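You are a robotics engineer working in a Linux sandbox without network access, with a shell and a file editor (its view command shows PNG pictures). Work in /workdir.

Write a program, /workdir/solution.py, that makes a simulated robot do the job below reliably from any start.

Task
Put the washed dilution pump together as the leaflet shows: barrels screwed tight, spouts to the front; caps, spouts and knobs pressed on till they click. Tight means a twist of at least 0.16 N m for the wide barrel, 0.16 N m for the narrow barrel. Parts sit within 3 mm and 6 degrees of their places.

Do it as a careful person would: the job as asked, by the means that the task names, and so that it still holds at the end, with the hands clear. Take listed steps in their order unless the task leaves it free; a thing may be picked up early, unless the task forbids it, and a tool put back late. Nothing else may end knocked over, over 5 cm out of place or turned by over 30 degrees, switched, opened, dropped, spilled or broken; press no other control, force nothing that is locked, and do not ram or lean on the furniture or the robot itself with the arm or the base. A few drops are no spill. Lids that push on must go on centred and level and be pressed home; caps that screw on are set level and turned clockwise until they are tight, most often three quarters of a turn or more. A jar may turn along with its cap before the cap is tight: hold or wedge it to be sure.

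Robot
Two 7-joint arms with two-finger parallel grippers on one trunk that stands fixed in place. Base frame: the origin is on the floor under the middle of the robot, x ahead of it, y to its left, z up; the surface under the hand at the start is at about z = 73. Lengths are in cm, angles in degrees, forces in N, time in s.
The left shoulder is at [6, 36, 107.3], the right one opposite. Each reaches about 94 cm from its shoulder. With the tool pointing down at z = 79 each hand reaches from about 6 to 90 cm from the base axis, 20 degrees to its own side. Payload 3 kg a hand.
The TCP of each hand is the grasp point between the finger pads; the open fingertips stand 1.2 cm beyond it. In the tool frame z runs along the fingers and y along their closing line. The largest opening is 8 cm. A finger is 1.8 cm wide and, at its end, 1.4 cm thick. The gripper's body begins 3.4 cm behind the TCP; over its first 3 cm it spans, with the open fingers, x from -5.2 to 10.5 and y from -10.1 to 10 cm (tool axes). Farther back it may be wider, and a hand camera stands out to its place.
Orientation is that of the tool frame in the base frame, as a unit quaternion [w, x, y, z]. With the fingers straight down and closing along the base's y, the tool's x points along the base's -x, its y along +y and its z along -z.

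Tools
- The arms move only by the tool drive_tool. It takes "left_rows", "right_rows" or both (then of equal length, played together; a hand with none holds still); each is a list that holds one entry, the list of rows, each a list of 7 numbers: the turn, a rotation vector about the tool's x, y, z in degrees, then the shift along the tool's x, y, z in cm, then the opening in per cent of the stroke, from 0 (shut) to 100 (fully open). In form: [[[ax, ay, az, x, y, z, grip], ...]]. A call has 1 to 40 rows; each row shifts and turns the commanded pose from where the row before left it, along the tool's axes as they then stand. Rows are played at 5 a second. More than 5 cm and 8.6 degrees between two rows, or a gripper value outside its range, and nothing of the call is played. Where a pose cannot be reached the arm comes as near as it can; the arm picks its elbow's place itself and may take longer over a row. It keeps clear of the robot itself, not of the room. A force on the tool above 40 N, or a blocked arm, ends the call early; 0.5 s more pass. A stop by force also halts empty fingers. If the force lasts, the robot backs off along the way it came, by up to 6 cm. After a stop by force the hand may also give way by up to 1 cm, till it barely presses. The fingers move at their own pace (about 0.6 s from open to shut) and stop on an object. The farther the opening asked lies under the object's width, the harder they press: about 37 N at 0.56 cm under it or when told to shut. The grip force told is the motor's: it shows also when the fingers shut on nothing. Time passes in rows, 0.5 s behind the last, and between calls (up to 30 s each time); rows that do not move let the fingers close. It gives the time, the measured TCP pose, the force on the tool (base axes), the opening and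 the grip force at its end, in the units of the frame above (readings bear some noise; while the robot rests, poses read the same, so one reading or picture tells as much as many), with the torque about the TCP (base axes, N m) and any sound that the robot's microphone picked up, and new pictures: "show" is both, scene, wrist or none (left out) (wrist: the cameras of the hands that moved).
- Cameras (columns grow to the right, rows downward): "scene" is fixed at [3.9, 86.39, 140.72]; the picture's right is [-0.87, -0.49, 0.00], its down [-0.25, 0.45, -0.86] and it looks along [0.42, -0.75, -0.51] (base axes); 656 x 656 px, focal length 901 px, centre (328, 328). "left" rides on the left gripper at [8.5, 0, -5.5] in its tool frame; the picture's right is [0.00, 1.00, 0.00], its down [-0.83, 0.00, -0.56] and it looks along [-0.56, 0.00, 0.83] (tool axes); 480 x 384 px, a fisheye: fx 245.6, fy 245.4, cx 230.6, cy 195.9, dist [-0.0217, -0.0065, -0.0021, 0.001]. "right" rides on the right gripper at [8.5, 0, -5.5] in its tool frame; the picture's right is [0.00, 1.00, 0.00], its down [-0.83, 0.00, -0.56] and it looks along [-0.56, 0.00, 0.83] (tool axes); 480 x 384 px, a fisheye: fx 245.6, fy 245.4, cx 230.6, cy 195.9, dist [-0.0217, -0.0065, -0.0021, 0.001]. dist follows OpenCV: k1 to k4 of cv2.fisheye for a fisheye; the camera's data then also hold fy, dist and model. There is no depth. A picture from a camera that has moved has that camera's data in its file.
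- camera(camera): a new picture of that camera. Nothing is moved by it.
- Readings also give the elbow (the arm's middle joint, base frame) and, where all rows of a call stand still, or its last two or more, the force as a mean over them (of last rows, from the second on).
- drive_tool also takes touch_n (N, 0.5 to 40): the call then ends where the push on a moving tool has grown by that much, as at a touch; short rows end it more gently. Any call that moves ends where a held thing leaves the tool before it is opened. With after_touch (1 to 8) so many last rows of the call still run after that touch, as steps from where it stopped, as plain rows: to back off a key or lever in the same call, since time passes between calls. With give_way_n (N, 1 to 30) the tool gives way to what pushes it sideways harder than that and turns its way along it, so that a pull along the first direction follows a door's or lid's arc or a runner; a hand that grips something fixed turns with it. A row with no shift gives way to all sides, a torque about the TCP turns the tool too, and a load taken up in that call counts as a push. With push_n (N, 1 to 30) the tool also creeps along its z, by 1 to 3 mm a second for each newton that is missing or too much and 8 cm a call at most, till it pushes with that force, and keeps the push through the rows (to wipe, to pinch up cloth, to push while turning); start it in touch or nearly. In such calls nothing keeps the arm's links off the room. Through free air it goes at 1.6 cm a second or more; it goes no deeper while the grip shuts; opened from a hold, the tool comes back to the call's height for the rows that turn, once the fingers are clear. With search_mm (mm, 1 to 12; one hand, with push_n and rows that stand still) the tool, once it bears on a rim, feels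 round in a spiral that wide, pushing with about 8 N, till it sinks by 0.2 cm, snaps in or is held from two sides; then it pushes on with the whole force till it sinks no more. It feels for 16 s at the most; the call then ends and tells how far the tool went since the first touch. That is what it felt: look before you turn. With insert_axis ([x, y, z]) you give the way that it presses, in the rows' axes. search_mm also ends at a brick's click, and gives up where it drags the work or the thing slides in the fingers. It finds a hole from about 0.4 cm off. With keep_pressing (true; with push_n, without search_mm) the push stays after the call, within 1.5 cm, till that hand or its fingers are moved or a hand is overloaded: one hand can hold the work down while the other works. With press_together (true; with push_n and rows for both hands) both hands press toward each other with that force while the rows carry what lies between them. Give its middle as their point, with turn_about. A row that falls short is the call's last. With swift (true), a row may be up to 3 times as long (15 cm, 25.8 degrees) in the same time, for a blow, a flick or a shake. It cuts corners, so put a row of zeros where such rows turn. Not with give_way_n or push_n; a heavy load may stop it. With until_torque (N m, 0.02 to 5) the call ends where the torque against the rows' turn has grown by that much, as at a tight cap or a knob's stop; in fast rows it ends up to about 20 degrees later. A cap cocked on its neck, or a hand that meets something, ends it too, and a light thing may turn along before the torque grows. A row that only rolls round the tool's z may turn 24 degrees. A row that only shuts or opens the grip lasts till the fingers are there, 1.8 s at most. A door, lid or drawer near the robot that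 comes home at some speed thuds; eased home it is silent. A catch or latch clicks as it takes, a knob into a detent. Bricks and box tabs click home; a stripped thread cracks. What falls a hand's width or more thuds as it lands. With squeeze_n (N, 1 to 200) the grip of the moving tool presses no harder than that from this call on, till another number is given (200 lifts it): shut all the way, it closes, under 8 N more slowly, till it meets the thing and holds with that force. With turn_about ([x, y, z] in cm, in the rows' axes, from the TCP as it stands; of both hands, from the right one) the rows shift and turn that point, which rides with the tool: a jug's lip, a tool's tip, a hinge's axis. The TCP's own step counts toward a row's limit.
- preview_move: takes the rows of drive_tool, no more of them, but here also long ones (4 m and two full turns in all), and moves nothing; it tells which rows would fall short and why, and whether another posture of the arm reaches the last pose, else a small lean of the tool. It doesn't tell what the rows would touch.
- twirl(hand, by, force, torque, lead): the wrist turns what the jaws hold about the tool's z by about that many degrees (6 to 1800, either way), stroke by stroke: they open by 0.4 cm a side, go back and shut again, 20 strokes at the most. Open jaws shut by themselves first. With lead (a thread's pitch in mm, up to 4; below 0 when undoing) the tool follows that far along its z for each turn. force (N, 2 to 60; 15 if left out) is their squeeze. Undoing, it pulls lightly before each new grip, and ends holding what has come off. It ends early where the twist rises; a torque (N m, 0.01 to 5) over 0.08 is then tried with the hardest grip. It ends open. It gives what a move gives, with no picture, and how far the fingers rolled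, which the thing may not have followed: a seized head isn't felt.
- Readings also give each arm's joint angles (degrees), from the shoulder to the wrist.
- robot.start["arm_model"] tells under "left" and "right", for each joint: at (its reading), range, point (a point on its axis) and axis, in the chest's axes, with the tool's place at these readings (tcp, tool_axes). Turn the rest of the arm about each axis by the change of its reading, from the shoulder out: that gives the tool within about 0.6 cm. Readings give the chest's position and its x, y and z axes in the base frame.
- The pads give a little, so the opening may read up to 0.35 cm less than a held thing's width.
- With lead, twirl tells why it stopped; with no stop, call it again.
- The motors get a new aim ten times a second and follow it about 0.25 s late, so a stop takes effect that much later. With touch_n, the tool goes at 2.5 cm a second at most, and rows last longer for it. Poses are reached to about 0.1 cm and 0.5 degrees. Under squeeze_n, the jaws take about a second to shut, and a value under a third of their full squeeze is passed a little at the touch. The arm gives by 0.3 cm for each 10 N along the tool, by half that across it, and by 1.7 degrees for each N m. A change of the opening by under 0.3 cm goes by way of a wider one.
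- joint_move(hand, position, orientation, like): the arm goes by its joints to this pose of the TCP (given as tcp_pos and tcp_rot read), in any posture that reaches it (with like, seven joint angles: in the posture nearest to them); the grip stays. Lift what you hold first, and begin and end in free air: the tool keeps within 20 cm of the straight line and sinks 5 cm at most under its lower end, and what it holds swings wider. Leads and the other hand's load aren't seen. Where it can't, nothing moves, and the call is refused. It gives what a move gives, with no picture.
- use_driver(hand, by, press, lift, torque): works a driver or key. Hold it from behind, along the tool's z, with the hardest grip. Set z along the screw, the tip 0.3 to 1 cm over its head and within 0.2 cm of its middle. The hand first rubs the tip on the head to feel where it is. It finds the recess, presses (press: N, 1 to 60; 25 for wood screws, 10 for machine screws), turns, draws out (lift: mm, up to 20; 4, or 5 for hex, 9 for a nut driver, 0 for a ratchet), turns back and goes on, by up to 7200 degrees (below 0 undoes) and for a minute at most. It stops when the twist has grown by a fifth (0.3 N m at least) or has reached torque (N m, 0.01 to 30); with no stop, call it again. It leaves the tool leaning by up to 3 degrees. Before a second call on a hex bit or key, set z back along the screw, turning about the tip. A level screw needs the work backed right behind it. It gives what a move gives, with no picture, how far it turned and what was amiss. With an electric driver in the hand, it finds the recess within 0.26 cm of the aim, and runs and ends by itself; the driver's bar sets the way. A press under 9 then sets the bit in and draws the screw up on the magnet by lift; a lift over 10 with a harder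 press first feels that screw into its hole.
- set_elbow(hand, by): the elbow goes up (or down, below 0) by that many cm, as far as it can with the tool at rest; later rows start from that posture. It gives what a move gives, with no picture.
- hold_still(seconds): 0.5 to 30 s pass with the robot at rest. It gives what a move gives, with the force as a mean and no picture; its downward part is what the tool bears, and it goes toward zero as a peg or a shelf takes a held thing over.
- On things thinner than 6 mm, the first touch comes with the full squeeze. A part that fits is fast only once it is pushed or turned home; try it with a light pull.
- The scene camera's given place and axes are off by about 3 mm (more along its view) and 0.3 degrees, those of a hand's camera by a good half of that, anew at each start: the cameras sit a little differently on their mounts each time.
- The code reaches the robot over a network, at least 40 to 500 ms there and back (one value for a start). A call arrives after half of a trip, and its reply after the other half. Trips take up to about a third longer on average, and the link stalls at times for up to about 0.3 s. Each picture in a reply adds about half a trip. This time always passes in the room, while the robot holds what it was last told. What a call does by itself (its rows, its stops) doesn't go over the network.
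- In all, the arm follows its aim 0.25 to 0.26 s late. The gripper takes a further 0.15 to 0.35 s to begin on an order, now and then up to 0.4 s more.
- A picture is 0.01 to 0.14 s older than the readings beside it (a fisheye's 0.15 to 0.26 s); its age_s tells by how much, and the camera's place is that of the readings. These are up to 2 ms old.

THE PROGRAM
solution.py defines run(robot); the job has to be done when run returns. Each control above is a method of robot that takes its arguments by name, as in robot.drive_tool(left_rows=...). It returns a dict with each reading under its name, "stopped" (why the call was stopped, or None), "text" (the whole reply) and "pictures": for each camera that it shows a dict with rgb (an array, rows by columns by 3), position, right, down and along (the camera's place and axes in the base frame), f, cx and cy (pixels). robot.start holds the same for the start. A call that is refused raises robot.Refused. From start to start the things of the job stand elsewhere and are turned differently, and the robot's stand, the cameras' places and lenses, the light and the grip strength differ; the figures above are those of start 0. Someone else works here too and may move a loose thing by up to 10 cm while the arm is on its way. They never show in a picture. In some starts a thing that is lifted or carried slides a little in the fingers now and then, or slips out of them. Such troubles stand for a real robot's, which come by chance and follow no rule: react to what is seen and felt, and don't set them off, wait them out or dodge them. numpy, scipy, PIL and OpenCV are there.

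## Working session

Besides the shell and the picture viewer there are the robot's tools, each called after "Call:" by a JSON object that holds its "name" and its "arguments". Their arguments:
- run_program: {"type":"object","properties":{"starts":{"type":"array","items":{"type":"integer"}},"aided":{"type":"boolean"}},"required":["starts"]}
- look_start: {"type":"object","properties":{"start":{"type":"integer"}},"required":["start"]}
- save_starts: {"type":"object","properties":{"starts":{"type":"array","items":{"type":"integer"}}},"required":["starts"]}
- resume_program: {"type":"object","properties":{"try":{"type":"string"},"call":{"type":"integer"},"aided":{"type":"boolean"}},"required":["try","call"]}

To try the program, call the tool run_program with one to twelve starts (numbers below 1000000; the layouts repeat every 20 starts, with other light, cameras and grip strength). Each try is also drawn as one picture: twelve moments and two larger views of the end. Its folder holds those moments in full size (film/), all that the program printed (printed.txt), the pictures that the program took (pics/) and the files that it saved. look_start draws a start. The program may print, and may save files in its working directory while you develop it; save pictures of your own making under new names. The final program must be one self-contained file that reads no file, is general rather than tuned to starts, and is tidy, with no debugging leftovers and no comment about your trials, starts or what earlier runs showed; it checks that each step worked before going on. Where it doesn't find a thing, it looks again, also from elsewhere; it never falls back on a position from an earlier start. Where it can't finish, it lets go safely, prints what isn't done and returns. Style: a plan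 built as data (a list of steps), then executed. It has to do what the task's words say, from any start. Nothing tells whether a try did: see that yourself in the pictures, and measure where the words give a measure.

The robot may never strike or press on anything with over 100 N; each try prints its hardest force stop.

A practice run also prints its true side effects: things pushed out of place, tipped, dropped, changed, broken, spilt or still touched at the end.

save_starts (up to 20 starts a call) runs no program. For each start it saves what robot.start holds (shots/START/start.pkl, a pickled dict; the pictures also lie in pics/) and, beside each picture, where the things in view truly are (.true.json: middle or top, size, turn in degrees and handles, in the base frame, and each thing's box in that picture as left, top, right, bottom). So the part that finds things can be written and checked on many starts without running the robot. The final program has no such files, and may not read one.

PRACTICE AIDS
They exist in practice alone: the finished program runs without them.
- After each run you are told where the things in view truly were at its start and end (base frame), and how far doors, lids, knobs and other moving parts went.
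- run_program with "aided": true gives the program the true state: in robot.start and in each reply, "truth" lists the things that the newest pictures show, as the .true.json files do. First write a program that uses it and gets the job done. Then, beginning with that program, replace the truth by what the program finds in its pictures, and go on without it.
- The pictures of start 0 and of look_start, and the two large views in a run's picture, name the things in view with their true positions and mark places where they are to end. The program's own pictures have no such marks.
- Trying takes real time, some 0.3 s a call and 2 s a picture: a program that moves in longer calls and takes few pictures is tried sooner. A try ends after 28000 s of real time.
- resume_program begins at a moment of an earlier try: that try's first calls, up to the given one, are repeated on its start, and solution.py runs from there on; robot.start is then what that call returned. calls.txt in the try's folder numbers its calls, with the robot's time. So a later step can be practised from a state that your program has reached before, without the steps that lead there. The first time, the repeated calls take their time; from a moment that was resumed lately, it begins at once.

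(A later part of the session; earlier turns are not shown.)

```bash
cd /workdir; cat src/h_planning* src/j_plan*
```

```text
# ----------------------------------------------------------------------------- choosing grips, views and ways

LENS, GAZE = np.array([8.5, 0, -5.5]), unit([-0.56, 0, 0.83])
LINK_RADIUS = 6.5
SIDE_LIMIT = 56.0           # arms and hands stay this near to the robot's middle line
TRAVEL_ROOM = 2.5
END_ROOM = 1.1              # a swing may begin and end with this little room
APART = 14.0                # hands that pass a part come and go along their own length for this far
BACK_OFF = 2.0              # the fingers come and go along their own length for this far


def backed(tool, by=BACK_OFF):
    return tool @ pose_of(np.multiply.outer(by, -Z))


@dataclass(eq=False)
class Hold:
    """A hand's hold on a part: the tool's pose and opening for taking it, and the part's pose in the tool frame."""
    hand: Hand
    part: Part
    grip: Grip
    tool: np.ndarray
    gape: float
    inside: np.ndarray
    cost: float


class Planner:
    def __init__(self, world, hands):
        self.world, self.hands = world, hands
        self.parks = {hand: pose_of((39, -45 * hand.arm.hand, 114), turn(Z, -90 * hand.arm.hand) @ DOWN) for hand in hands}
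        self.parked = {hand: hand.arm.posture(self.parks[hand][None])[1] for hand in hands}
        self.barred = {hand: [] for hand in hands}      # places to which the hand has failed to get

    def other(self, hand):
        return self.hands[1 - self.hands.index(hand)]

    def is_parked(self, hand):
        return hand.off(self.parks[hand]) < 3

    def stray(self, hand, tools):
        """The cost of reaching over to the other arm's side, or to where this hand has failed to get."""
        cost = 0.25 * (hand.arm.hand * tools[:, 1, 3] - 6).clip(0)
        return cost + sum(12 * (length(tools[:, :2, 3] - place[:2]) < 6) for place in self.barred[hand])

    def hand_room(self, tools, opening, points):
        """Free room round the fingers and round the rest of the hand."""
        over_floor = HAND.lowest(tools) - self.world.floor(tools[:, :3, 3], 10)
        return (fingers_shape(round(opening, 1)).gaps(tools, points, TRAVEL_ROOM + 0.1),
                np.minimum(HAND.gaps(tools, points, TRAVEL_ROOM + 0.1), over_floor))

    def arm_room(self, hand, joints, points, other_parks=True):
        """Free room between the arm and the things, the table, the sides and the other arm."""
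        mine, other = hand.arm.spheres(joints), self.other(hand)
        beside = cKDTree(other.arm.spheres(self.parked[other] if other_parks else other.joints[None])[0]).query(mine)[0] - LINK_RADIUS
        within = np.minimum(SIDE_LIMIT - np.abs(mine[..., 1]), beside).min(1)
        things = cKDTree(points).query(mine[:, :-3], distance_upper_bound=15)[0]
        return np.minimum(within, np.minimum(things, mine[:, :-3, 2] - self.world.table).min(1)) - LINK_RADIUS

    def rate(self, hands, tools, opening, points):
        """For each hand, the cost of each tool pose: infinite if it is out of reach or too near to something."""
        costs = {hand: np.full(len(tools), np.inf) for hand in hands}
        if not len(tools):
            return costs
        fingers, body = self.hand_room(tools, opening, points)
        slack = np.minimum(fingers / 0.8, body / 2.5)
        free = np.flatnonzero(slack > 0.15)
        for hand in hands if len(free) else ():
            strain, joints = hand.arm.posture(tools[free])
            least = np.minimum(slack[free], self.arm_room(hand, joints, points) / 5).clip(None, 1)
            cost = strain + 10 * (1 - least) ** 2 + self.stray(hand, tools[free])
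            costs[hand][free] = np.where((least > 0.15) & (strain < 50), cost, np.inf)
        return costs

    def cheapest(self, costs, tools, opening, points, own, width):
        """The index of the cheapest tool pose that the hand can leave both with the part and without it."""
        rises = np.outer((0.7, 1.5, 2.5, 4, 6, 8, 11), Z)
        for index in np.argsort(costs)[:40]:
            if np.isfinite(costs[index]):
                back = backed(tools[index], np.linspace(0.3, 1, 3) * BACK_OFF)
                empty = self.hand_room(np.concatenate([back, shifted(back[-1], rises)]), opening, np.concatenate([points, own[index]]))
                fingers, body = np.hstack([empty, self.hand_room(shifted(tools[index], rises), width, points)])
                if fingers.min() > 0.1 and body.min() > 0.25:
                    return index
        return None

    def holds(self, part, bold=0, without=(), sweeps=(0,)):
        """The best way for each hand to take the part with each of its grips.

        Bold also tries other pinches and the rim of the pads. In a sweep, one of the wide open fingers fetches the part in."""
        kind, points = part.kind, self.world.obstacles([part, *without], bold)
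        own = carry(part.pose, kind.shape.skin)
        slides = (0, 0.45, -0.45) if bold and kind is not BAR_KIND else (0,)
        choices = kind.grips + (pinches(kind.shape, part.pose) if bold and tilt_of(part.pose) > 30 else [])
        found = []
        for grip, sweep in itertools.product(choices, sweeps):
            gape = round(WIDEST if sweep else grip.opening, 1)
            aside = pose_of(sweep * (WIDEST - grip.opening) / 2 * Y)
            spins, slid = grid(grip.spins or kind.spins, slides).T
            spun = part.pose @ pose_of(rot=turn(Z, spins))
            tools = spun @ grip.tool @ pose_of(np.outer(slid, X))
            if tilt_of(tools).max() < 128:
                continue
            closing = [fingers_shape(round(width, 1)) for width in np.linspace(gape, grip.opening, 1 + 3 * abs(sweep))]
            spare = np.min([self.world.over_floor(fingers, tools @ aside) for fingers in closing]
                           + [closing[0].lowest(tools @ aside) - own[:, 2].min() + 0.1], 0)
            tools = shifted(tools, np.outer((0.12 - spare).clip(0), Z))
            inside = inverse(tools) @ spun
            x, y, z = np.moveaxis(carry(inside, grip.line), -1, 0)
            bite = np.minimum(0.9 - np.abs(x), 0.95 - np.abs(z - 0.2)).max(1)
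            roll = np.abs(tools[:, 2, 1])
            fit = (tilt_of(tools) > 128) & (bite > 0.15) & (np.abs(y).max(1) < 0.25)
            fit &= roll < (0.15 if sweep else 0.43 if grip.width > 0.6 else 1)
            for miss in part.misses:
                fit &= (length(tools[:, :3, 3] - miss[:3, 3]) > 1.5) | (length(turn_vector(tools[:, :3, :3] @ miss[:3, :3].T)) > 25)
            if fit.any():
                fit[fit] = (fingers_shape(round(grip.width, 1)).gaps(tools[fit], own, 1) > -0.15) & (HAND.gaps(tools[fit], own, 1) > 0.25)
            for fingers in closing[1:]:
                fit &= fingers.gaps(tools @ aside, points, 1) > 0.1
            extra = (grip.cost + 8 * (0.6 - bite).clip(0) + 8 * roll + (180 - tilt_of(tools)) / 30)[fit]
            tools, inside = tools[fit] @ aside, inside[fit]
            for hand, costs in self.rate(self.hands, tools, gape, points).items():
                best = self.cheapest(costs + extra, tools, gape, points, [own] * len(tools), grip.width)
                if best is not None:
                    cost = costs[best] + extra[best] + 2 * self.is_parked(hand)
                    found.append(Hold(hand, part, grip, tools[best], gape, inside[best], cost))
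        return sorted(found, key=lambda hold: hold.cost)

    def placing(self, hold, goals, extra, lean):
        """The cost and the part's pose of the best goal at which the hand, leaning no more than so, can let go of it."""
        points, opening = self.world.obstacles([hold.part]), hold.grip.opening
        tools = goals @ inverse(hold.inside)
        fit = (tilt_of(tools) > 180 - lean) & (self.world.over_floor(fingers_shape(round(opening, 1)), tools) > 0.1)
        costs = self.rate([hold.hand], tools[fit], opening, points)[hold.hand] + extra[fit]
        best = self.cheapest(costs, tools[fit], opening, points, carry(goals[fit], hold.part.kind.shape.skin), hold.grip.width)
        return (np.inf, None) if best is None else (costs[best], goals[fit][best])

    def seats(self, step):
        """The part's poses at the end of its way in, what each costs, and how far the hand may lean there."""
        lifts, spins = grid(np.arange(0, step.play + 0.01, 0.3), step.spins or step.kind.spins).T
        poses = shifted(self.world.base @ step.entered @ pose_of(rot=turn(Z, spins)), np.outer(lifts, Z))
        return poses, 3 * lifts + 0.1 * np.abs(spins) * bool(step.spins), 55

    def stands(self, kind, pose):
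        """Poses on the bare table for a part that was found so: to come to rest more upright or, failing that, just in the open."""
        (places, room), tilt = self.world.free_spots(), tilt_of(pose)
        awkward = 1.5 * (14 - room).clip(0) + 0.15 * length(places - pose[:3, 3]) + 0.15 * length(places - (50, 8, TABLE))
        awkward += 0.6 * np.maximum(40 - places[:, 0], places[:, 0] - 70).clip(0) + 0.5 * (np.abs(places[:, 1]) - 28).clip(0)
        awkward += 30 * (length(places[:, :2] - pose[:2, 3]) < 6)
        spots = distinct([(-awkward[k], pose_of(places[k])) for k in np.argsort(awkward)[:150] if room[k] > kind.shape.reach + 2], 8)[:3]
        rots = [(turn(Z, yaw), 0.0) for yaw in range(0, 360, 30) if kind is not SPOUT_KIND]
        across = 90 if abs(wrap(heading(pose[:3, 2]) - 90)) > 45 else 270
        for rot in turn(Z, np.arange(0, 360, 30)) @ pose[:3, :3]:
            rots.append((rot, 45 + 0.1 * abs(wrap(heading(rot[:, 2]) - across)) * (30 < tilt < 150)))
        for lean in range(8, 181, 8) if kind.spins == ROUND and tilt > 30 else ():
            rest = kind.topples_to(lean + 8)
            if rest < tilt - 20:
                rots += [(turn(Z, yaw) @ turn(Y, side * lean), rest / 6 + abs(lean - rest) / 6)
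                         for side in (1, -1) for yaw in range(0, 360, 30)]
        goals = [(kind.resting(rot, spot[:3, 3] + lift * Z), cost + 5 * lift - 0.3 * worth)
                 for worth, spot in spots for rot, cost in rots for lift in (0, 0.5)]
        return np.array([goal for goal, _ in goals]).reshape(-1, 4, 4), np.array([cost for _, cost in goals]), 110

    def pairing(self, holds, goals, enough=np.inf):
        """The hold that is best for both taking the part and letting it go at one of the goals."""
        best = enough, None
        for hold in holds:
            if hold.cost < best[0]:
                deeper = replace(hold, inside=shifted(hold.inside, -0.12 * Z))
                best = min(best, (hold.cost + self.placing(deeper, *goals)[0], hold), key=lambda item: item[0])
        return best

    def finishing(self, hand, part, step, count=None):
        """Of so many plainest grips, the holds with which the hand, if it were given the part, could put it in its place."""
        for grip in sorted(part.kind.grips, key=lambda grip: grip.cost)[:count]:
            hold = Hold(hand, part, grip, None, grip.opening, inverse(grip.tool), grip.cost)
            hold.cost += self.placing(hold, *self.seats(step))[0]
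            if np.isfinite(hold.cost):
                yield hold

    def takers(self, hand, part, step):
        holds = (hold for hold in self.finishing(hand, part, step, 14) if tilt_of(hold.inside) > 130)
        return sorted(holds, key=lambda hold: hold.cost)

    def reaches(self, part, step):
        return any(any(self.finishing(hand, part, step, count)) for count in (3, None) for hand in self.hands)

    def meeting(self, giver, between):
        """The cost and the pose of the giver's tool at which the other hand can best come to this pose in its frame."""
        pair, inward = (giver, self.other(giver)), giver.arm.hand
        lean, aim, roll = grid(np.arange(0, 91, 15), np.arange(-15, 46, 30), np.arange(0, 360, 30)).T
        tools = pose_of((45, 0, self.world.table + 22), turn(Z, inward * (90 - aim)) @ turn(Y, -lean) @ DOWN @ turn(Z, roll))
        tools = tools[(tilt_of(tools @ between) > 80) & (inward * (tools @ between)[:, 1, 2] < 0.1)]
        if not len(tools):
            return np.inf, None
        strain = sum(hand.arm.posture(poses)[0] for hand, poses in zip(pair, (tools, tools @ between)))
        shifts = grid((-4, 4, 12), (-6, 6), (-5, 1, 8))
        tools = shifted(tools[np.argsort(strain)[:5], None], shifts).reshape(-1, 4, 4)
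        costs, points, spheres = 0.2 * (tools[:, 2, 3] - tools[:, 2, 3].min()), self.world.obstacles(), []
        for hand, poses in zip(pair, (tools, tools @ between)):
            costs += sum(self.rate([hand], backed(poses, by), STROKE, points)[hand] for by in (0, APART)) / 4
            costs[np.minimum(*self.hand_room(poses, STROKE, points)) < TRAVEL_ROOM] = np.inf
            spheres.append(hand.arm.spheres(hand.arm.posture(poses)[1])[:, :-3])
        costs[length(spheres[0][:, None] - spheres[1][:, :, None]).min((1, 2)) < 2 * LINK_RADIUS + 5] = np.inf
        return costs.min(), tools[costs.argmin()]

    def relay(self, hold, takers, enough=np.inf):
        """The cost of passing the part to the other hand, the tool's pose for giving it, and the hold of the hand that takes it."""
        giving, best, tries = whole_hand(round(hold.grip.opening, 1)).skin, (enough, None, None), 0
        giving, backs = giving[length(giving) < 16], np.array([0, 1.5, 4])[:, None]
        for taker in takers:
            if taker.cost > best[0] - 2 or tries > 2:
                break
            inside = taker.inside @ pose_of(rot=turn(Z, taker.grip.spins or taker.part.kind.spins))
            between = hold.inside @ inverse(inside)
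            ways = np.concatenate([backed(between, backs), shifted(between, backs[1:, None] * Z)])
            room = whole_hand(round(taker.gape, 1)).gaps(ways.reshape(-1, 4, 4), giving, 1.5).reshape(ways.shape[:2]).min(0)
            for k in np.argsort(-room)[:2] if room.max() > 0.3 else ():
                cost, tool = self.meeting(hold.hand, between[k]) if room[k] > 0.3 else (np.inf, None)
                cost, tries = cost + taker.cost + 3 * (1.5 - room[k]), tries + 1
                if cost < best[0]:
                    best = cost, tool, replace(taker, tool=tool @ between[k], inside=inside[k])
        return best

    def relaying(self, holds, step, enough):
        """The hold that is best for both taking the part and passing it on."""
        best, takers = (enough, None), functools.cache(lambda hand: self.takers(self.other(hand), holds[0].part, step))
        for hold in holds[:12]:
            if hold.cost < best[0] - 4:
                cost, _, taker = self.relay(hold, takers(hold.hand), best[0] - hold.cost)
                best = (hold.cost + cost, hold) if taker else best
        return best

    def choose(self, part, aims, sweeps=(0,)):
        """A hold on the part and the aim that it serves best. An aim is a step, or None for standing it somewhere better."""
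        for bold in range(4):
            holds, best = self.holds(part, bold, sweeps=sweeps), (np.inf, None, None)
            for aim in aims:
                toll = aim.toll if aim else 14
                if best[0] > toll + 4:
                    if aim and aim.relayed:
                        cost, hold = self.relaying(holds, aim, best[0] - toll)
                    else:
                        cost, hold = self.pairing(holds, self.seats(aim) if aim else self.stands(part.kind, part.pose), best[0] - toll)
                    best = (cost + toll, hold, aim) if hold else best
            if best[1]:
                break
        return best[1:]

    def blocker(self, part):
        """A loose part that is in the hand's or the arm's way to this one, and can itself be taken."""
        def distance(other):
            return length(other.middle - part.middle) - 2.2 * other.kind.shape.height

        near = sorted((other for other in self.world.parts if other.pose is not None and other is not part and not other.fitted
                       and other.kind is not SPOUT_KIND and distance(other) < 12), key=distance)
        if not near or not self.holds(part, 1, near):
            return None
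        for count in (1, 2, len(near)):
            for without in itertools.combinations(near[:5] if count < 3 else near, count):
                if self.holds(part, 1, without):
                    movable = next((other for other in without if self.choose(other, [None])[0]), None)
                    if movable:
                        return movable
        return None

    def viewpoint(self, hands, target, distance, earlier=(), without=(), side=None):
        """A hand and a tool pose from which its camera has the target in clear view, from a given side or a new one."""
        yaw, pitch, away = grid(np.arange(0, 360, 30), (-15, 0, 17, 34), distance * np.array([1, 1.25, 1.6, 2])).T
        rots = turn(Z, yaw) @ DOWN @ turn(Y, pitch)
        tools = pose_of(target - (rots @ (LENS + np.outer(away, GAZE))[..., None])[..., 0], rots)
        eyes, everything = carry(tools, LENS), self.world.obstacles()
        sight = target + np.linspace(0.12, 0.8, 16)[:, None, None] * (eyes - target)
        hidden = cKDTree(self.world.obstacles(without)).query(sight, distance_upper_bound=2)[0].min(0)
        extra = 8 * (away / distance - 1) + 8 * ramp(hidden, 1.6, 0.6)
        extra += np.abs(pitch - 5) / 8 if side is None else (angle_between(eyes - target, side) - angle_between(eyes - target, side).min()) / 2
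        for view in earlier:
            extra += 12 * ramp(angle_between(eyes - target, view.eye - target), 45, 10)
        extra[np.minimum(*self.hand_room(tools, STROKE, everything)) < TRAVEL_ROOM] = np.inf
        found = []
        for hand in hands:
            strain, joints = hand.arm.posture(tools)
            room = self.arm_room(hand, joints, everything)
            costs = extra + strain + self.stray(hand, tools) + 5 * ramp(room, 5, 2) + 100 * (room < 2)
            costs += np.abs(joints - hand.joints).max(1) / 60 + 3 * self.is_parked(hand)
            found.append((costs.min(), hand, tools[costs.argmin()]))
        cost, hand, tool = min(found, key=lambda item: item[0])
        if cost > 60:
            raise Trouble("there is no place to look from")
        return hand, tool

    def travel_room(self, tools, opening, points, hold):
        room = np.minimum(*self.hand_room(tools, opening, points))
        if hold:
            shape, poses = hold.part.kind.shape, tools @ hold.inside
            over_floor = shape.lowest(poses) - self.world.floor(tools[:, :3, 3], 5)
            room = np.minimum(room, np.minimum(shape.gaps(poses, points, TRAVEL_ROOM + 0.1), over_floor))
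        return room

    def crossing(self, hand, target, hold):
        """The lowest clear swing from over the hand to over the target: its tool poses, its last joints, and how far
        down from there the way is open."""
        points, opening, other = self.world.obstacles(), max(hand.opening, hand.grip * STROKE / 100), self.other(hand)
        if hold and hold.hand is other:
            held = carry(hold.inside, hold.part.kind.shape.skin)
            points, hold = np.vstack([points, carry(other.pose, np.vstack([whole_hand(STROKE).skin[::4], held]))]), None
        rises = np.array([0, 1.5, 3, 4.5, 6, 8, 10, 13, 16, 20, 25, 30])
        tops, overs = (shifted(pose, np.outer(rises, Z)) for pose in (hand.pose, target))
        (_, starts), (strain, goals) = hand.arm.posture(tops), hand.arm.posture(overs)
        starts = starts - starts[0] + hand.joints
        first_room, last_room = (self.travel_room(poses, opening, points, hold) for poses in (tops, overs))
        pairs = itertools.product(np.flatnonzero(first_room > END_ROOM), np.flatnonzero((last_room > END_ROOM) & (strain < 50)))
        best = -np.inf, None
        for a, b in sorted(pairs, key=lambda pair: rises[pair[0]] + rises[pair[1]]):
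            extent = length(tops[a, :3, 3] - overs[b, :3, 3]) + np.abs(goals[b] - starts[a]).max() / 5
            share = (1 - np.cos(np.linspace(0, np.pi, 4 + int(extent / 2)))) / 2
            joints = starts[a] + np.outer(share, goals[b] - starts[a])
            way = hand.arm.forward(joints)[0]
            way[:, :3, 3] += np.outer(1 - share, (tops[a] - way[0])[:3, 3]) + np.outer(share, (overs[b] - way[-1])[:3, 3])
            wanted = np.minimum(END_ROOM - 0.1 + 0.2 * extent * np.minimum(share, 1 - share), TRAVEL_ROOM - 0.3)
            arm_room = self.arm_room(hand, joints, points, other_parks=False)
            spare = min((self.travel_room(way, opening, points, hold) / wanted).min() - 1, (arm_room.min() - min(1.0, arm_room[0] - 0.5)) / 3)
            if spare > best[0]:
                low = overs[min([b, *np.flatnonzero(last_room > TRAVEL_ROOM)])]
                best = spare, ([tops[a], *way[2:-2:2], overs[b]], goals[b], low)
            if spare >= 0:
                break
        if best[0] < -0.5:
            raise NoWay("there is no clear way there")
        return best[1]


# ----------------------------------------------------------------------------- the plan

@dataclass(frozen=True)
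class Step:
    """One part's way into the pump. Heights are those of its foot over the table."""
    kind: Kind
    place: tuple            # x and y in the base's frame
    mouth: float            # where it first meets the pump
    entry: float            # how far down the hand takes it
    seat: float             # where it ends
    finish: str = "rest"    # rest, screw or click
    play: float = 0.0       # how much higher it may be let go
    yaw: float = 0.0
    shows: Shape = None     # what can be seen of it there, if not all
    clearness: float = 0.3  # how well a picture must bear out that it is in place
    spins: tuple = ()       # the turns at which it may go in, if not those of its kind
    relayed: bool = False   # whether one hand fetches the part and the other puts it in
    toll: float = 0.0       # the cost of a detour

    @property
    def entered(self):
        return pose_of((*self.place, self.entry), turn(Z, self.yaw))

    @property
    def home(self):
        return pose_of((*self.place, self.seat), turn(Z, self.yaw))

    @property
    def overtravel(self):
        return 0.0 if self.play else 0.35

    @property
    def ways(self):
        """The step itself and its detours. A spout can't stand by itself; to be gripped anew, it is stood loosely in its hole."""
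        loosely = replace(self, entry=self.entry + 0.4, finish="rest", play=0.01, spins=tuple(range(-105, 106, 15)), toll=14)
        return [self] + [replace(self, relayed=True, toll=5)] * (self.kind.shape.reach > 1.7) + [loosely] * (self.kind is SPOUT_KIND)


WIDE, NARROW = (1.7, 4.5), (1.7, -4.5)

PLAN = [
    Step(LARGE_BALL, WIDE, mouth=6.2, entry=6.0, seat=3.0, play=0.9),
    Step(SMALL_BALL, NARROW, mouth=6.2, entry=6.3, seat=3.6, play=0.9),
    Step(BLUE_CAGE, WIDE, mouth=6.2, entry=5.0, seat=5.0, play=0.6),
    Step(ORANGE_CAGE, NARROW, mouth=6.2, entry=5.0, seat=5.0, play=0.6),
    Step(WIDE_BARREL, WIDE, mouth=7.7, entry=5.9, seat=5.0, finish="screw"),
    Step(NARROW_BARREL, NARROW, mouth=7.7, entry=5.9, seat=5.0, finish="screw"),
    Step(WIDE_PLUNGER, WIDE, mouth=13.5, entry=7.8, seat=7.7, play=1.2, shows=STEM, clearness=0.17),
    Step(NARROW_PLUNGER, NARROW, mouth=13.5, entry=7.8, seat=7.7, play=1.2, shows=STEM, clearness=0.17),
    Step(BLUE_CAP, WIDE, mouth=17.05, entry=12.7, seat=12.7, finish="click"),
    Step(ORANGE_CAP, NARROW, mouth=17.05, entry=12.7, seat=12.7, finish="click"),
    Step(SPOUT_KIND, (-3.7, 4.5), mouth=5.0, entry=3.85, seat=3.85, finish="click", yaw=180),
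    Step(SPOUT_KIND, (-3.7, -4.5), mouth=5.0, entry=3.85, seat=3.85, finish="click", yaw=180),
    Step(BAR_KIND, (1.7, 0.0), mouth=17.05, entry=15.2, seat=15.2, yaw=90, shows=Shape(BAR.pieces, pitch=0.4)),
    Step(KNOB_KIND, WIDE, mouth=17.05, entry=16.0, seat=16.0, finish="click"),
    Step(KNOB_KIND, NARROW, mouth=17.05, entry=16.0, seat=16.0, finish="click"),
]


def run(robot):
    fitter, left = Fitter(robot, PLAN), list(PLAN)
    try:
        fitter.prepare()
        while left and fitter.carry_out(left[0]):
            print(f"{left.pop(0).kind.name}: in place")
        fitter.stand_clear()
    except FAULTS as trouble:
        print(trouble)
    print("not done: " + ", ".join(step.kind.name for step in left) if left else "the pump is put together")
```

```bash
cd /workdir; cat src/g_world*; cat mc.py; cat dev/rs.py; cat dev/ed.py; cat /tmp/a.py
```

```text
# ----------------------------------------------------------------------------- what stands on the table

WORK_AREA = (22, -56), (100, 58)
CLEAR, FAINT = 0.44, 0.32       # how well pictures bear out a part that is taken on sight, and one that is looked at again


class World:
    """The pump's base, the mats, the parts, and the heights of everything else."""

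    def __init__(self, plan):
        self.plan, self.parts = plan, [Part(step.kind) for step in plan]
        self.base, self.table, self.mats, self.leaflet = None, TABLE, [], None
        self.ground = Sheet((20, -62), (108, 62), 0.5)
        self.heights, self.clutter = None, np.zeros((0, 3))
        self.mirages = []           # places at which a kind of part was looked for in vain

    def solids(self, without=()):
        return [(BASE, self.base)] + [(part.kind.shape, part.pose) for part in self.parts
                                      if part.pose is not None and part not in without]

    def obstacles(self, without=(), bold=0):
        """Points on everything that stands on the table. The map of unknown things errs large; bold trims it."""
        clutter = self.clutter
        if bold:
            clutter = self.surface(ndimage.grey_erosion(np.where(self.heights > self.table + 3.5, self.heights, self.table), bold))
        points = np.concatenate([clutter - 0.4 * Z] + [carry(pose, shape.skin) for shape, pose in self.solids(without)])
        return points[points[:, 2] > self.table + 0.3]

    def floor(self, points, margin=0.0):
        level = np.full(points.shape[:-1], self.table)
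        for _, pose in self.mats:
            level[(np.abs(carry(inverse(pose), points)[..., :2]) < np.array([9, 15]) + margin).all(-1)] = self.table + 0.8
        return level

    def over_floor(self, shape, poses, margin=0.3):
        points = carry(poses, shape.skin)
        return (points[..., 2] - self.floor(points, margin)).min(-1)

    def vacant(self, points, depth=0.0):
        """Whether these points lie outside all known things."""
        points = np.atleast_2d(points)
        return all(shape.distance(carry(inverse(pose), points)).min() > -depth for shape, pose in self.solids()
                   if length(points[0] - carry(pose, shape.middle)) < shape.reach + 10)

    def find_base(self, views):
        found = []
        for _, plate in Sheet(*WORK_AREA).rectangles(views, "white", (13, 21.8), TABLE + 1.4, 2):
            for side in (0, 180):
                near = best_views(views, plate[:3, 3], 6)
                pose = fit(BASE, plate @ pose_of(-1.4 * Z, turn(Z, side)), near, LEVEL)
                found.append((match(BASE, pose, near), pose))
        score, pose = max(found, key=lambda item: item[0], default=(0, None))
        if score < 0.42:
            raise Trouble("the pump's base is not to be seen")
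        self.move_base(pose)

    def find_mats(self, views):
        self.mats = [(MAT, fit(MAT, shifted(top, -0.8 * Z), views, LEVEL, windows=(4, 2, 1.5)))
                     for score, top in Sheet(*WORK_AREA).rectangles(views, "white", (18, 30), self.table + 0.8, 2) if score > 0.7]

    def calibrate(self, views):
        """Finds the base's place and how the cameras sit on their mounts, together."""
        start = shifted(self.base, (TABLE - self.base[2, 3]) * Z)
        self.move_base(fit(BASE, start, views, (2, 2, 0.05, 0.01, 0.01, 10), calibrate=True))
        self.table = self.base[2, 3]

    def move_base(self, pose):
        for part in self.parts:
            if part.fitted:
                part.pose = pose @ inverse(self.base) @ part.pose
        self.base = pose

    def follow_base(self, views):
        """Checks, by the base or by the parts that hide it, that the pump is where it was, or near; it is loose on the table."""
        pose = fit(BASE, self.base, views, (0.5, 0.5, 0.01, 0.01, 0.01, 3), windows=(7, 5, 3, 2, 1.5))
        score = match(BASE, pose, views)
        if score > 0.25 and score > match(BASE, self.base, views) + 0.08:
            self.move_base(pose)
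        return score > 0.25 or any(match(part.kind.shape, part.pose, views) > 0.4
                                   for part in self.parts if part.fitted and part.kind.shape.reach > 1.7)

    def seated(self, step, view):
        """Whether the view shows the step's part in its place."""
        kind = replace(step.kind, shape=step.shows or step.kind.shape)
        pose = fit(kind.shape, self.base @ step.home, [view], (0.08, 0.08, 0.08, 1, 1, 2), windows=(3, 2, 1.5))
        return kind.proof(pose, [view]) > step.clearness

    def open_steps(self, kind, point, within):
        """The steps yet to be done with this kind of part whose place lies under or over the point."""
        taken = [part.middle for part in self.parts if part.fitted and part.kind is kind]
        middles = {step: carry(self.base @ step.home, kind.shape.middle) for step in self.plan if step.kind is kind}
        return [step for step, middle in middles.items()
                if length((middle - point)[:2]) < within and all(length(middle - other) > 1 for other in taken)]

    def is_home(self, step, part):
        return length(part.middle - carry(self.base @ step.home, part.kind.shape.middle)) < 0.35 and tilt_of(part.pose) < 8

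    def candidates(self, kind, sheet, views, lies, raised=0.0):
        def allowed(spot):
            return self.may_lie(kind, spot, -0.25) and not (kind.is_ball and self.buried(spot))

        found = hunt(kind, sheet, views, self.table + raised, lies, allowed, lambda spot: self.floor(spot[None], -1.0)[0] + raised)
        return sorted((item for item in found if self.plausible(kind, item[1])), key=lambda item: -item[0])

    def may_lie(self, kind, spot, depth):
        return (length(spot - self.base[:3, 3]) < 62 and self.vacant(spot, depth)
                and (self.leaflet is None or not self.under_leaflet(spot)[2])
                and not any(k is kind and length(spot - at) < 2 for k, at in self.mirages))

    def support(self, points):
        """The highest level on which a thing at these points could rest."""
        over_base = (np.abs(carry(inverse(self.base), points)[:, :2]) < (6.5, 10)).all(1)
        cells = ((points[:, :2] - self.ground.low) / self.ground.pitch).astype(int).clip(0, np.array(self.heights.shape) - 1)
        return np.max([self.floor(points, 1), self.table + 5 * over_base, self.heights[tuple(cells.T)].clip(None, self.table + 2.5)], 0)

    def unrest(self, kind, poses):
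        """A cost for poses that sink into the floor, float over it, or would have to lean on something."""
        corners = carry(poses, kind.shape.corners)
        gap = (corners[..., 2] - self.floor(corners, -0.3)).min(-1)
        leaning = np.abs(wrap(2 * tilt_of(poses))) / 2
        return 0.3 * (-gap - 0.1).clip(0) + 0.06 * ramp(gap, 0.2, 0.5) + 0.05 * ramp(np.minimum(leaning, 80 - leaning), 5, 12) * kind.is_long

    def rummage(self, kind, sheet, views):
        """Rough poses of a part that lies or leans in any way: turned every way about each likely patch."""
        found = [np.zeros((0, 4, 4))]
        for paint, radius, poses in kind.clues:
            heights = -kind.shape.lowest(poses)
            for z in self.table + np.arange(heights.min(), 12, 0.6):
                spots = np.array([(*place, z) for _, place in sheet.blobs(views, paint, radius, z, 150)]).reshape(-1, 3)
                resting = ((z - heights > self.floor(spots, -1)[:, None] - 0.45)
                           & (z - heights < self.support(spots)[:, None] + 1.2) & (heights < 5))
                likely = (shifted(poses[which], spot) for spot, which in zip(spots, resting) if which.any() and self.may_lie(kind, spot, 0.2))
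                found += itertools.islice(likely, np.clip(20000 // len(poses), 8, 60))
        return np.concatenate(found)

    def buried(self, point):
        tall = self.clutter[self.clutter[:, 2] > self.table + 5]
        return np.sum(length(tall[:, :2] - point[:2]) < 0.8) > 1

    def plausible(self, kind, pose):
        """A loose part neither sinks into anything nor floats, unless it has entered its place."""
        foot = carry(inverse(self.base), kind.squared(pose)[:3, 3])
        if any(length(foot[:2] - step.place) < 0.6 and step.seat - 0.6 < foot[2] < step.mouth and tilt_of(kind.squared(pose)) < 20
               for step in self.open_steps(kind, pose[:3, 3], 3)):
            return True
        skin, middle = carry(pose, kind.shape.skin), carry(pose, kind.shape.middle)
        on_base = BASE.distance(carry(inverse(self.base), skin)).min() < 0.6
        others = np.concatenate([carry(at, np.vstack([shape.skin, shape.middle])) for shape, at in self.solids()])
        return (self.table - 0.7 < skin[:, 2].min() and (on_base or skin[:, 2].min() < self.table + 2.6)
                and self.vacant(skin, depth=0.4) and self.vacant(middle) and kind.shape.gaps(pose[None], others, 0)[0] > -0.4)

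    def put(self, part, pose):
        """Notes where a part is, and strikes what had been mapped there as something unknown."""
        part.set_pose(pose)
        if self.heights is not None:
            tops = np.column_stack([self.ground.places, self.heights.ravel()])
            covered = part.kind.shape.distance(carry(inverse(part.pose), tops)) < 1.5
            self.set_heights(np.where(covered.reshape(self.heights.shape), self.table, self.heights))

    def forget(self, part):
        """Notes that the part is not where it was taken to be."""
        self.mirages.append((part.kind, part.last_seen))
        part.pose, part.last_seen, part.misses = None, None, []

    def refit(self, kind, pose, views, spread=1.0):
        """Fits a loose part to the views, without letting it sink into what it rests on."""
        pose = fit(kind.shape, pose, views, spread * np.array([0.5, 0.5, 0.5, 10, 10, 20]))
        gap = self.over_floor(kind.shape, pose, -0.5)
        if gap < -0.1 or kind.is_ball and gap < 0.35:
            pose = fit(kind.shape, shifted(pose, -gap * Z), views, (0.3, 0.3, 0.005, 3, 3, 5), windows=(3, 2, 1.5))
        return pose

    def sheet_round(self, part, span):
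        extent = span + max(0.0, part.kind.shape.reach - 2.5)
        return Sheet(part.last_seen - extent, part.last_seen + extent, 0.125 if extent < 7 else 0.25)

    def likeliest(self, found, centre):
        return max(found, key=lambda item: item[0] - 0.004 * length(item[1][:2, 3] - centre[:2]), default=(0, None))

    def recognise(self, part, views, span, guess=None):
        """Finds the part, however it lies, in close views of the place where it was last seen. Gives how clearly it shows."""
        part.pose, kind = None, part.kind
        guesses = [self.base @ step.home for step in self.open_steps(kind, part.last_seen, 1.5)] + [guess] * (guess is not None)
        if kind.is_ball:
            return self.recognise_ball(part, views, span, guesses)
        sighting = Sighting(kind, views, self.solids() + self.mats, [(LEAFLET, self.leaflet)] * (self.leaflet is not None))
        unrest, found = functools.partial(self.unrest, kind), []
        for extent in (0, 5, span):
            if extent:
                guesses = sighting.climb(self.rummage(kind, self.sheet_round(part, extent), views), unrest)[:8]
            else:
                guesses += [pose for _, pose in self.candidates(kind, self.sheet_round(part, 4), views, [0 * Z])[:3]]
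            for pose in (self.refit(kind, pose, views, 0.6 if extent else 1.0) for pose in guesses):
                score, cost = sighting.score(pose[None])[0], unrest(pose) + kind.doubt(pose, views)
                if self.plausible(kind, pose):
                    found.append((max(score, kind.proof(pose, views) - 0.2) - cost, pose))
                elif part.dropped:
                    found.append((score - cost - 0.1, pose))
            score, pose = self.likeliest(found, part.last_seen)
            if score > CLEAR + 0.1 * part.dropped:
                break
        if score < FAINT:
            return 0.0
        self.put(part, self.likeliest_attitude(sighting, pose) if kind.shape.reach < 3.5 else pose)
        return score

    def likeliest_attitude(self, sighting, pose):
        """For a small part that looks nearly alike from all sides: the attitude, in about the same place, that fits best."""
        def about_middle(rots):
            return shifted(spread(rots, [shape.middle]), carry(pose, shape.middle))

        kind, shape, views = sighting.kind, sighting.kind.shape, sighting.views
        lies = [0 * Z, *kind.lies]
        guesses = [pose, *about_middle(np.concatenate([pose[None, :3, :3] @ turn(Y, 180), *map(kind.attitudes, lies)])),
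                   *sighting.climb(about_middle(any_turn(18)), functools.partial(self.unrest, kind))[:6]]
        poses = np.array([fit(shape, guess, views, (0.3, 0.3, 0.3, 3, 3, 10), windows=(3, 2, 1.5)) for guess in guesses])
        leaning = ramp(np.abs(tilt_of(poses)[:, None] - length(np.array(lies))).min(1), 5, 12)
        looks = [likeness(shape, pose, views) + (0 if kind.is_stubby else 2 * match(shape, pose, views)) for pose in poses]
        return poses[(looks + sighting.score(poses) - self.unrest(kind, poses) - 0.1 * leaning).argmax()]

    def recognise_ball(self, part, views, span, guesses):
        """The balls look much alike; where the other one is found instead, the two change roles."""
        centre, twins = part.last_seen, [p for p in self.parts if p.kind.is_ball and (p is part or not p.fitted)]
        found = [(pose, part) for pose in guesses]
        for extent in (4, span):
            near_base = extent > 4 and BASE.distance(carry(inverse(self.base), centre[None]))[0] < extent
            for ball, raised in itertools.product(twins, (0.0, 5.0)[:1 + int(near_base)]):
                found += [(pose, ball) for _, pose in self.candidates(ball.kind, self.sheet_round(part, extent), views, [0 * Z], raised)[:4]]
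            fitted = [(self.refit(ball.kind, pose, views), ball) for pose, ball in found]
            score, pose, *ball = self.likeliest([(ball.kind.proof(pose, views), pose, ball) for pose, ball in fitted
                                                 if self.plausible(ball.kind, pose)], centre)
            if score > 0.36:
                if ball[0] is not part and ball[0].pose is not None:
                    part.last_seen = ball[0].last_seen
                self.put(ball[0], pose)
                if ball[0] is part:
                    return score
                found = []
        return 0.0

    def assign(self, kinds, sheet, views, least, upright=False):
        """Gives the lost parts of these kinds the best places that the pictures show, surest first."""
        lost = [part for part in self.parts if part.pose is None and part.kind in kinds]
        found = [(score, kind, pose) for kind in dict.fromkeys(part.kind for part in lost)
                 for score, pose in self.candidates(kind, sheet, views, [0 * Z] if upright else [0 * Z, *kind.lies])]
        for score, kind, pose in sorted(found, key=lambda item: -item[0]):
            part = next((part for part in lost if part.kind is kind and part.pose is None), None)
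            if part and score > least and self.plausible(kind, pose):
                part.set_pose(pose)

    def survey(self, views):
        """Finds the base and all parts whose place is not known in views of the whole table."""
        if self.base is None:
            self.find_base(views)
            self.calibrate(views)
            self.find_mats(views)
            self.find_leaflet(views)
        elif not self.follow_base(best_views(views, self.base[:3, 3], 6)):
            self.find_base(views)
        sheet, kinds = Sheet(*WORK_AREA), [part.kind for part in self.parts if not part.kind.is_ball]
        self.assign(kinds, sheet, views, 0.43, upright=True)
        self.assign(kinds, sheet, views, 0.3)
        self.map_clutter(views)
        for kind in (LARGE_BALL, SMALL_BALL):
            self.assign([kind], sheet, views, 0.05)

    def find_leaflet(self, views):
        """The leaflet's foot lies on the border of something tall, and it faces the pump."""
        tall = ndimage.binary_opening(carve(self.ground, views, self.solids(), self.mats, self.table) > self.table + 8, iterations=8)
        border = (ndimage.binary_dilation(tall) & ~ndimage.binary_erosion(tall, iterations=5, border_value=1))[::3, ::3]
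        feet = np.insert(self.ground.place(3 * np.argwhere(border)), 2, self.table, 1)
        feet = feet[np.abs(feet[:, 1]) < 42]
        yaws = heading(feet - self.base[:3, 3])[:, None] + np.arange(-40, 41, 4)
        guesses = pose_of(feet[:, None], turn(Z, yaws)).reshape(-1, 4, 4)
        likely = distinct([(score, pose) for score, pose in zip(bright_sheet(guesses, views), guesses) if score > 0.2], 3)
        poses = []
        for _, guess in likely[:4]:
            slid = fit(LEAFLET, guess, views, LEVEL, windows=(10, 7, 5)) @ pose_of(np.outer(np.arange(-16, 16.1, 0.5), Y))
            poses.append(fit(LEAFLET, slid[bright_sheet(slid, views).argmax()], views, LEVEL, windows=(7, 5, 3, 2)))
        self.leaflet = max([(0.5, None)] + [(match(LEAFLET, pose, views), pose) for pose in poses], key=lambda item: item[0])[1]

    def under_leaflet(self, points, margin=0.0):
        """For each point: how far it lies behind the leaflet's foot and to its side, and whether the leaflet hides it."""
        x, y, _ = np.moveaxis(carry(inverse(self.leaflet), points), -1, 0)
        return x, np.abs(y), (np.abs(y) < 21 + margin * (1 + x / 4)) & (x > -margin) & (x < 20)

    def map_clutter(self, views):
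        heights = carve(self.ground, views, self.solids(), self.mats, self.table)
        places = np.column_stack([self.ground.places, heights.ravel()])
        if self.leaflet is not None:
            behind, aside, hidden = self.under_leaflet(places, 2.5)
            places[hidden, 2] = self.table + ((aside < 21.5) * ((behind + 0.5) * 1.73).clip(0, 26.6))[hidden]
        known = np.concatenate([carry(pose, shape.skin) for shape, pose in self.solids()])
        shaded = (self.floor(places, 1.5) > self.table) | (cKDTree(known[:, :2]).query(places[:, :2])[0] < 2.5)
        places[places[:, 2] < self.table + np.where(shaded, 5, 0.8), 2] = self.table
        heights = places[:, 2].reshape(heights.shape)
        self.set_heights(np.where(shaded.reshape(heights.shape), ndimage.grey_opening(heights, 7), ndimage.grey_opening(heights, 2)))

    def set_heights(self, heights):
        if self.heights is None or np.abs(heights - self.heights).max() > 0.2:
            self.heights = heights
            self.clutter = self.surface(cv2.dilate(heights, np.ones((2, 2), np.uint8), anchor=(0, 0))[::2, ::2], 2)

    def surface(self, tops, step=1):
        """Points on the tops and flanks of a height map, whose cells span so many cells of the ground's raster."""
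        feet = cv2.erode(tops, np.ones((3, 3), np.uint8))
        return np.array([(*self.ground.place(step * (cell + 0.5) - 0.5), z) for cell in np.argwhere(tops > self.table + 0.5)
                         for z in np.arange(tops[tuple(cell)], feet[tuple(cell)] - 0.1, -1.5)]).reshape(-1, 3)

    def free_spots(self):
        """Places on the bare table, with the free room round each."""
        places = np.column_stack([self.ground.places, self.heights.ravel()])
        taken = ((places[:, 2] > self.table + 0.3) | (self.floor(places) > self.table)).reshape(self.heights.shape)
        for shape, pose in self.solids():
            cells = ((carry(pose, shape.skin)[:, :2] - self.ground.low) / self.ground.pitch).astype(int)
            taken[tuple(cells.clip(0, np.array(taken.shape) - 1).T)] = True
        taken[:16] = True
        room = ndimage.distance_transform_edt(~taken) * self.ground.pitch
        return places.reshape(*room.shape, 3)[::4, ::4].reshape(-1, 3), room[::4, ::4].ravel()

from dev.rs import *
cv2.setNumThreads(1)
seed=int(sys.argv[1]); rng=np.random.default_rng(seed)
for k in map(int,sys.argv[3:]):
  step=PLAN[k]; kind=step.kind
  for n in range(int(sys.argv[2])):
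    s=int(rng.choice([0,2,3,5,6,7,9,12,13,16])); F,W,P=true_world(s,k); p=W.parts[k]; start=p.middle; p.pose=None
    lies=[l for l in kind.lies if length(l)>30] or [90*X]; lie=lies[n%len(lies)]
    while True:
        at=start+rng.uniform(0,.7)**2*(W.base[:3,3]-start)+rng.normal(0,3,3); at[2]=W.floor(at[None])[0]
        pose=kind.resting(turn(Z,rng.uniform(0,360))@turn(lie),at)
        if kind.shape.gaps(pose[None],W.obstacles(),2)[0]>.5 and W.over_floor(kind.shape,pose)>-.1: break
    W.put(p,pose); t=time.time(); log=[]
    for it in range(6):
        H,aim=P.choose(p,[*step.ways,None])
        if H is None:
            b=P.blocker(p); log.append('NONE '+str(b and b.kind.name))
            if b is None: break
            b.pose=None; continue
        if aim and aim.relayed:
            c,T,K=P.relay(H,P.takers(P.other(H.hand),p,step)); log.append(f'RELAY {H.cost:.0f}+{c:.0f} {H.hand.side} {T[:3,3]} tilts {180-tilt_of(T):.0f} {180-tilt_of(K.tool):.0f} pitch {180-tilt_of(H.inside):.0f} {180-tilt_of(K.inside):.0f}'); break
        c,g=P.placing(H,*(P.seats(aim) if aim else P.stands(kind,p.pose)))
        if aim is step: log.append(f'done {H.cost+c:.0f}'); break
        if aim: W.put(p,g); log.append(f'halt {H.cost+c:.0f}'); continue
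        if kind.spins==ROUND:
            rest=kind.topples_to(tilt_of(g)); m=carry(g,kind.shape.middle); m[2]=W.table
            log.append(f'{tilt_of(g):.0f}>{rest}'); g=kind.resting(turn(Z,heading(g[:3,2]))@turn(Y,rest),m)
        else: log.append('moved')
        W.put(p,g)
    print(kind.name,s,np.round(at[:2]),f'T{length(lie):.0f}',log,f'{time.time()-t:.0f}s',flush=True)
# restore a run's state offline
import sys; sys.path.insert(0,'/workdir/dev')
from sv import *
class Fake:
    Refused=Exception
    def __init__(s,st): s.start=st
def restore(run,k=-1):
    S=load(run); states,records=pickle.load(open(rundir(run)+'/states.pkl','rb')); st=states[k]
    F=Fitter(Fake(S[0]),PLAN); W=F.world
    W.leaflet=st.get('leaflet'); W.base,W.table,W.clutter,W.heights=st['base'],st['table'],st['clutter'],st['heights']; W.mats=[(MAT,m) for m in st['mats']]
    for p,(a,b,c,d) in zip(W.parts,st['parts']): p.pose,p.last_seen,p.fitted,p.dropped=a,b,c,d
    cams=F.link.cameras
    for h,m in st['mounts'].items():
        cams[h]=Camera(S[0]['pictures'][h]); cams[h].correct(m)
    def V(idx): return [views_of([S[i]],cams,(h,))[0] for i,h in idx]
    return F,W,F.planner,S,V,states,records
def topmap(W,low,high,k=20,out='v/a.png',extra=()):
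    im=np.zeros((int((high[0]-low[0])*k),int((high[1]-low[1])*k),3),np.uint8)
    def px(p): return (int((high[1]-p[1])*k),int((high[0]-p[0])*k))
    for p in W.clutter[np.argsort(W.clutter[:,2])]:
        c=int(np.clip((p[2]-W.table)*20+50,0,255)); cv2.circle(im,px(p),int(k*.45),(0,c//2,c),-1)
        if k>=20: cv2.putText(im,f'{p[2]-W.table:.0f}',(px(p)[0]-6,px(p)[1]+4),0,.35,(255,255,255))
    for s,P in W.solids()+W.mats+list(extra):
        for p in carry(P,s.skin): cv2.circle(im,px(p),1,(0,255,0),-1)
    cv2.imwrite(out,im)
SURVEYS={**{s:'014' for s in (1,3,4,6,7,10,11,12)},**{s:'015' for s in (13,15,16,17,18,19)},5:'011',0:'016',2:'016',8:'010',9:'016'}
def survey_views(s):
    S=load(f'{SURVEYS[s]}_start{s}'); cams={}
    return S,views_of(S,cams)[2:14]
def true_things(s,k): return [t for t in start_truth(s) if t['name']==NAMES.get(k.name,k.name)]
def save_world(W,f): pickle.dump((W.base,W.table,[m[1] for m in W.mats],W.clutter,W.heights,[p.pose for p in W.parts],W.leaflet),open(f,'wb'))
def load_world(s):
    S=load(f'{SURVEYS[s]}_start{s}'); F=Fitter(Fake(S[0]),PLAN); W=F.world
    W.base,W.table,m,W.clutter,W.heights,poses,W.leaflet=pickle.load(open(f'v/w{s}.pkl','rb')); W.mats=[(MAT,a) for a in m]
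    for p,q in zip(W.parts,poses):
        if q is not None: W.put(p,q)
    return F,W,F.planner
def at_shot(F,S,i):
    F.link.reading.update({k:v for k,v in S[i].items() if k!='pictures'})
def true_world(s,upto=0):
    F,W,P=load_world(s)
    for p in W.parts:
        T=true_things(s,p.kind); T=min(T,key=lambda t:length(t['centre']-p.middle))
        if length(T['centre']-p.middle)>1.5 or abs(T['tilt']-tilt_of(p.pose))>12 and not p.kind.is_ball or p.kind.is_ball:
            R=turn(Z,T['yaw'])@turn(Y,T['tilt'])
            if p.kind is BAR_KIND: R=turn(Z,T['yaw'])
            W.put(p,pose_of(np.array(T['centre'])-R@p.kind.shape.middle,R))
    for step,p in list(zip(PLAN,W.parts))[:upto]: p.pose,p.fitted=W.base@step.home,True
    return F,W,P
def why(P,part,bold=False):
    """counts of tool poses left after each check"""
    rate,cheap=P.rate,P.cheapest; log=[]
    def r(hands,tools,o,pts):
        c=rate(hands,tools,o,pts); f,b=P.hand_room(tools,o,pts) if len(tools) else (np.zeros(0),)*2
        log.append([len(tools),int((f>.12).sum()),int(((f>.12)&(b>.375)).sum())]+[int(np.isfinite(v).sum()) for v in c.values()]); return c
    P.rate=r; H=P.holds(part,bold); P.rate=rate
    print('poses, fingers ok, body ok, left, right:',np.sum(log,0),'holds',[(h.hand.side,round(h.cost,1)) for h in H[:5]])
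    return H

import json
def pic_views(run):
    """views from a try's pics folder"""
    out=[]; cams={}
    M=pose_of(LENS,np.array([[0,1,0],-unit([.83,0,.56]),GAZE]).T)
    for f in sorted(glob.glob(rundir(run)+'/pics/*.png'),key=lambda f:(int(os.path.basename(f).split('_')[0]),f)):
        n,side=os.path.basename(f)[:-4].split('_')
        if side=='scene' or int(n)==0: continue
        p=json.load(open(f[:-3]+'json')); p['rgb']=cv2.imread(f)[...,::-1]
        v=View(cams.setdefault(side,Camera(p)),p,None,8.0); v.tool=v.told@inverse(M); v.n=int(n); v.name=side; out.append(v)
    return out
def pic_world(run,full=False):
    vs=pic_views(run); s=int(rundir(run).split('start')[-1])%20
    F=Fitter(Fake(pickle.load(open(f'/workdir/shots/{s}/start.pkl','rb'))),PLAN); W=F.world
    if full: W.survey(vs[:12])
    else: W.find_base(vs[:12]); W.calibrate(vs[:12])
    W.calibrate(vs[:18])
    return F,W,F.planner,vs
def sub(f,a,b,n=1):
    s=open(f).read(); assert a in s,(f,a); open(f,'w').write(s.replace(a,b,n))
def between(f,a,b,new):
    s=open(f).read(); i=s.index(a); j=s.index(b,i) if b else len(s); open(f,'w').write(s[:i]+new+s[j:])
a,b,c,d,e,f,g,h,i,j=['/workdir/src/'+n+'.py' for n in 'a_geometry b_shapes c_vision d_finding e_parts f_robot g_world h_planning i_skills j_plan'.split()]
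from dev.rs import *
F,W,P,vs=pic_world('029_start303',True)
for step,p in list(zip(PLAN,W.parts))[:10]: p.pose,p.fitted=W.base@step.home,True
part=max(W.parts[10:12],key=lambda p:p.middle[0]); part.dropped=True
V=[v for v in vs if v.n in (327,331,333)]
print(W.recognise(part,V,18),part.middle,tilt_of(part.pose),W.leaflet[:3,3])
save_world(W,'v/w303.pkl')
ims=[draw(v,[(SPOUT,part.pose)],size=300) for v in V]
topmap(W,(70,-30),(105,10),20,'v/b.png'); mont([cv2.imread('v/b.png'),np.vstack(ims)],2)
for bold in range(4): why(P,part,bold)
```

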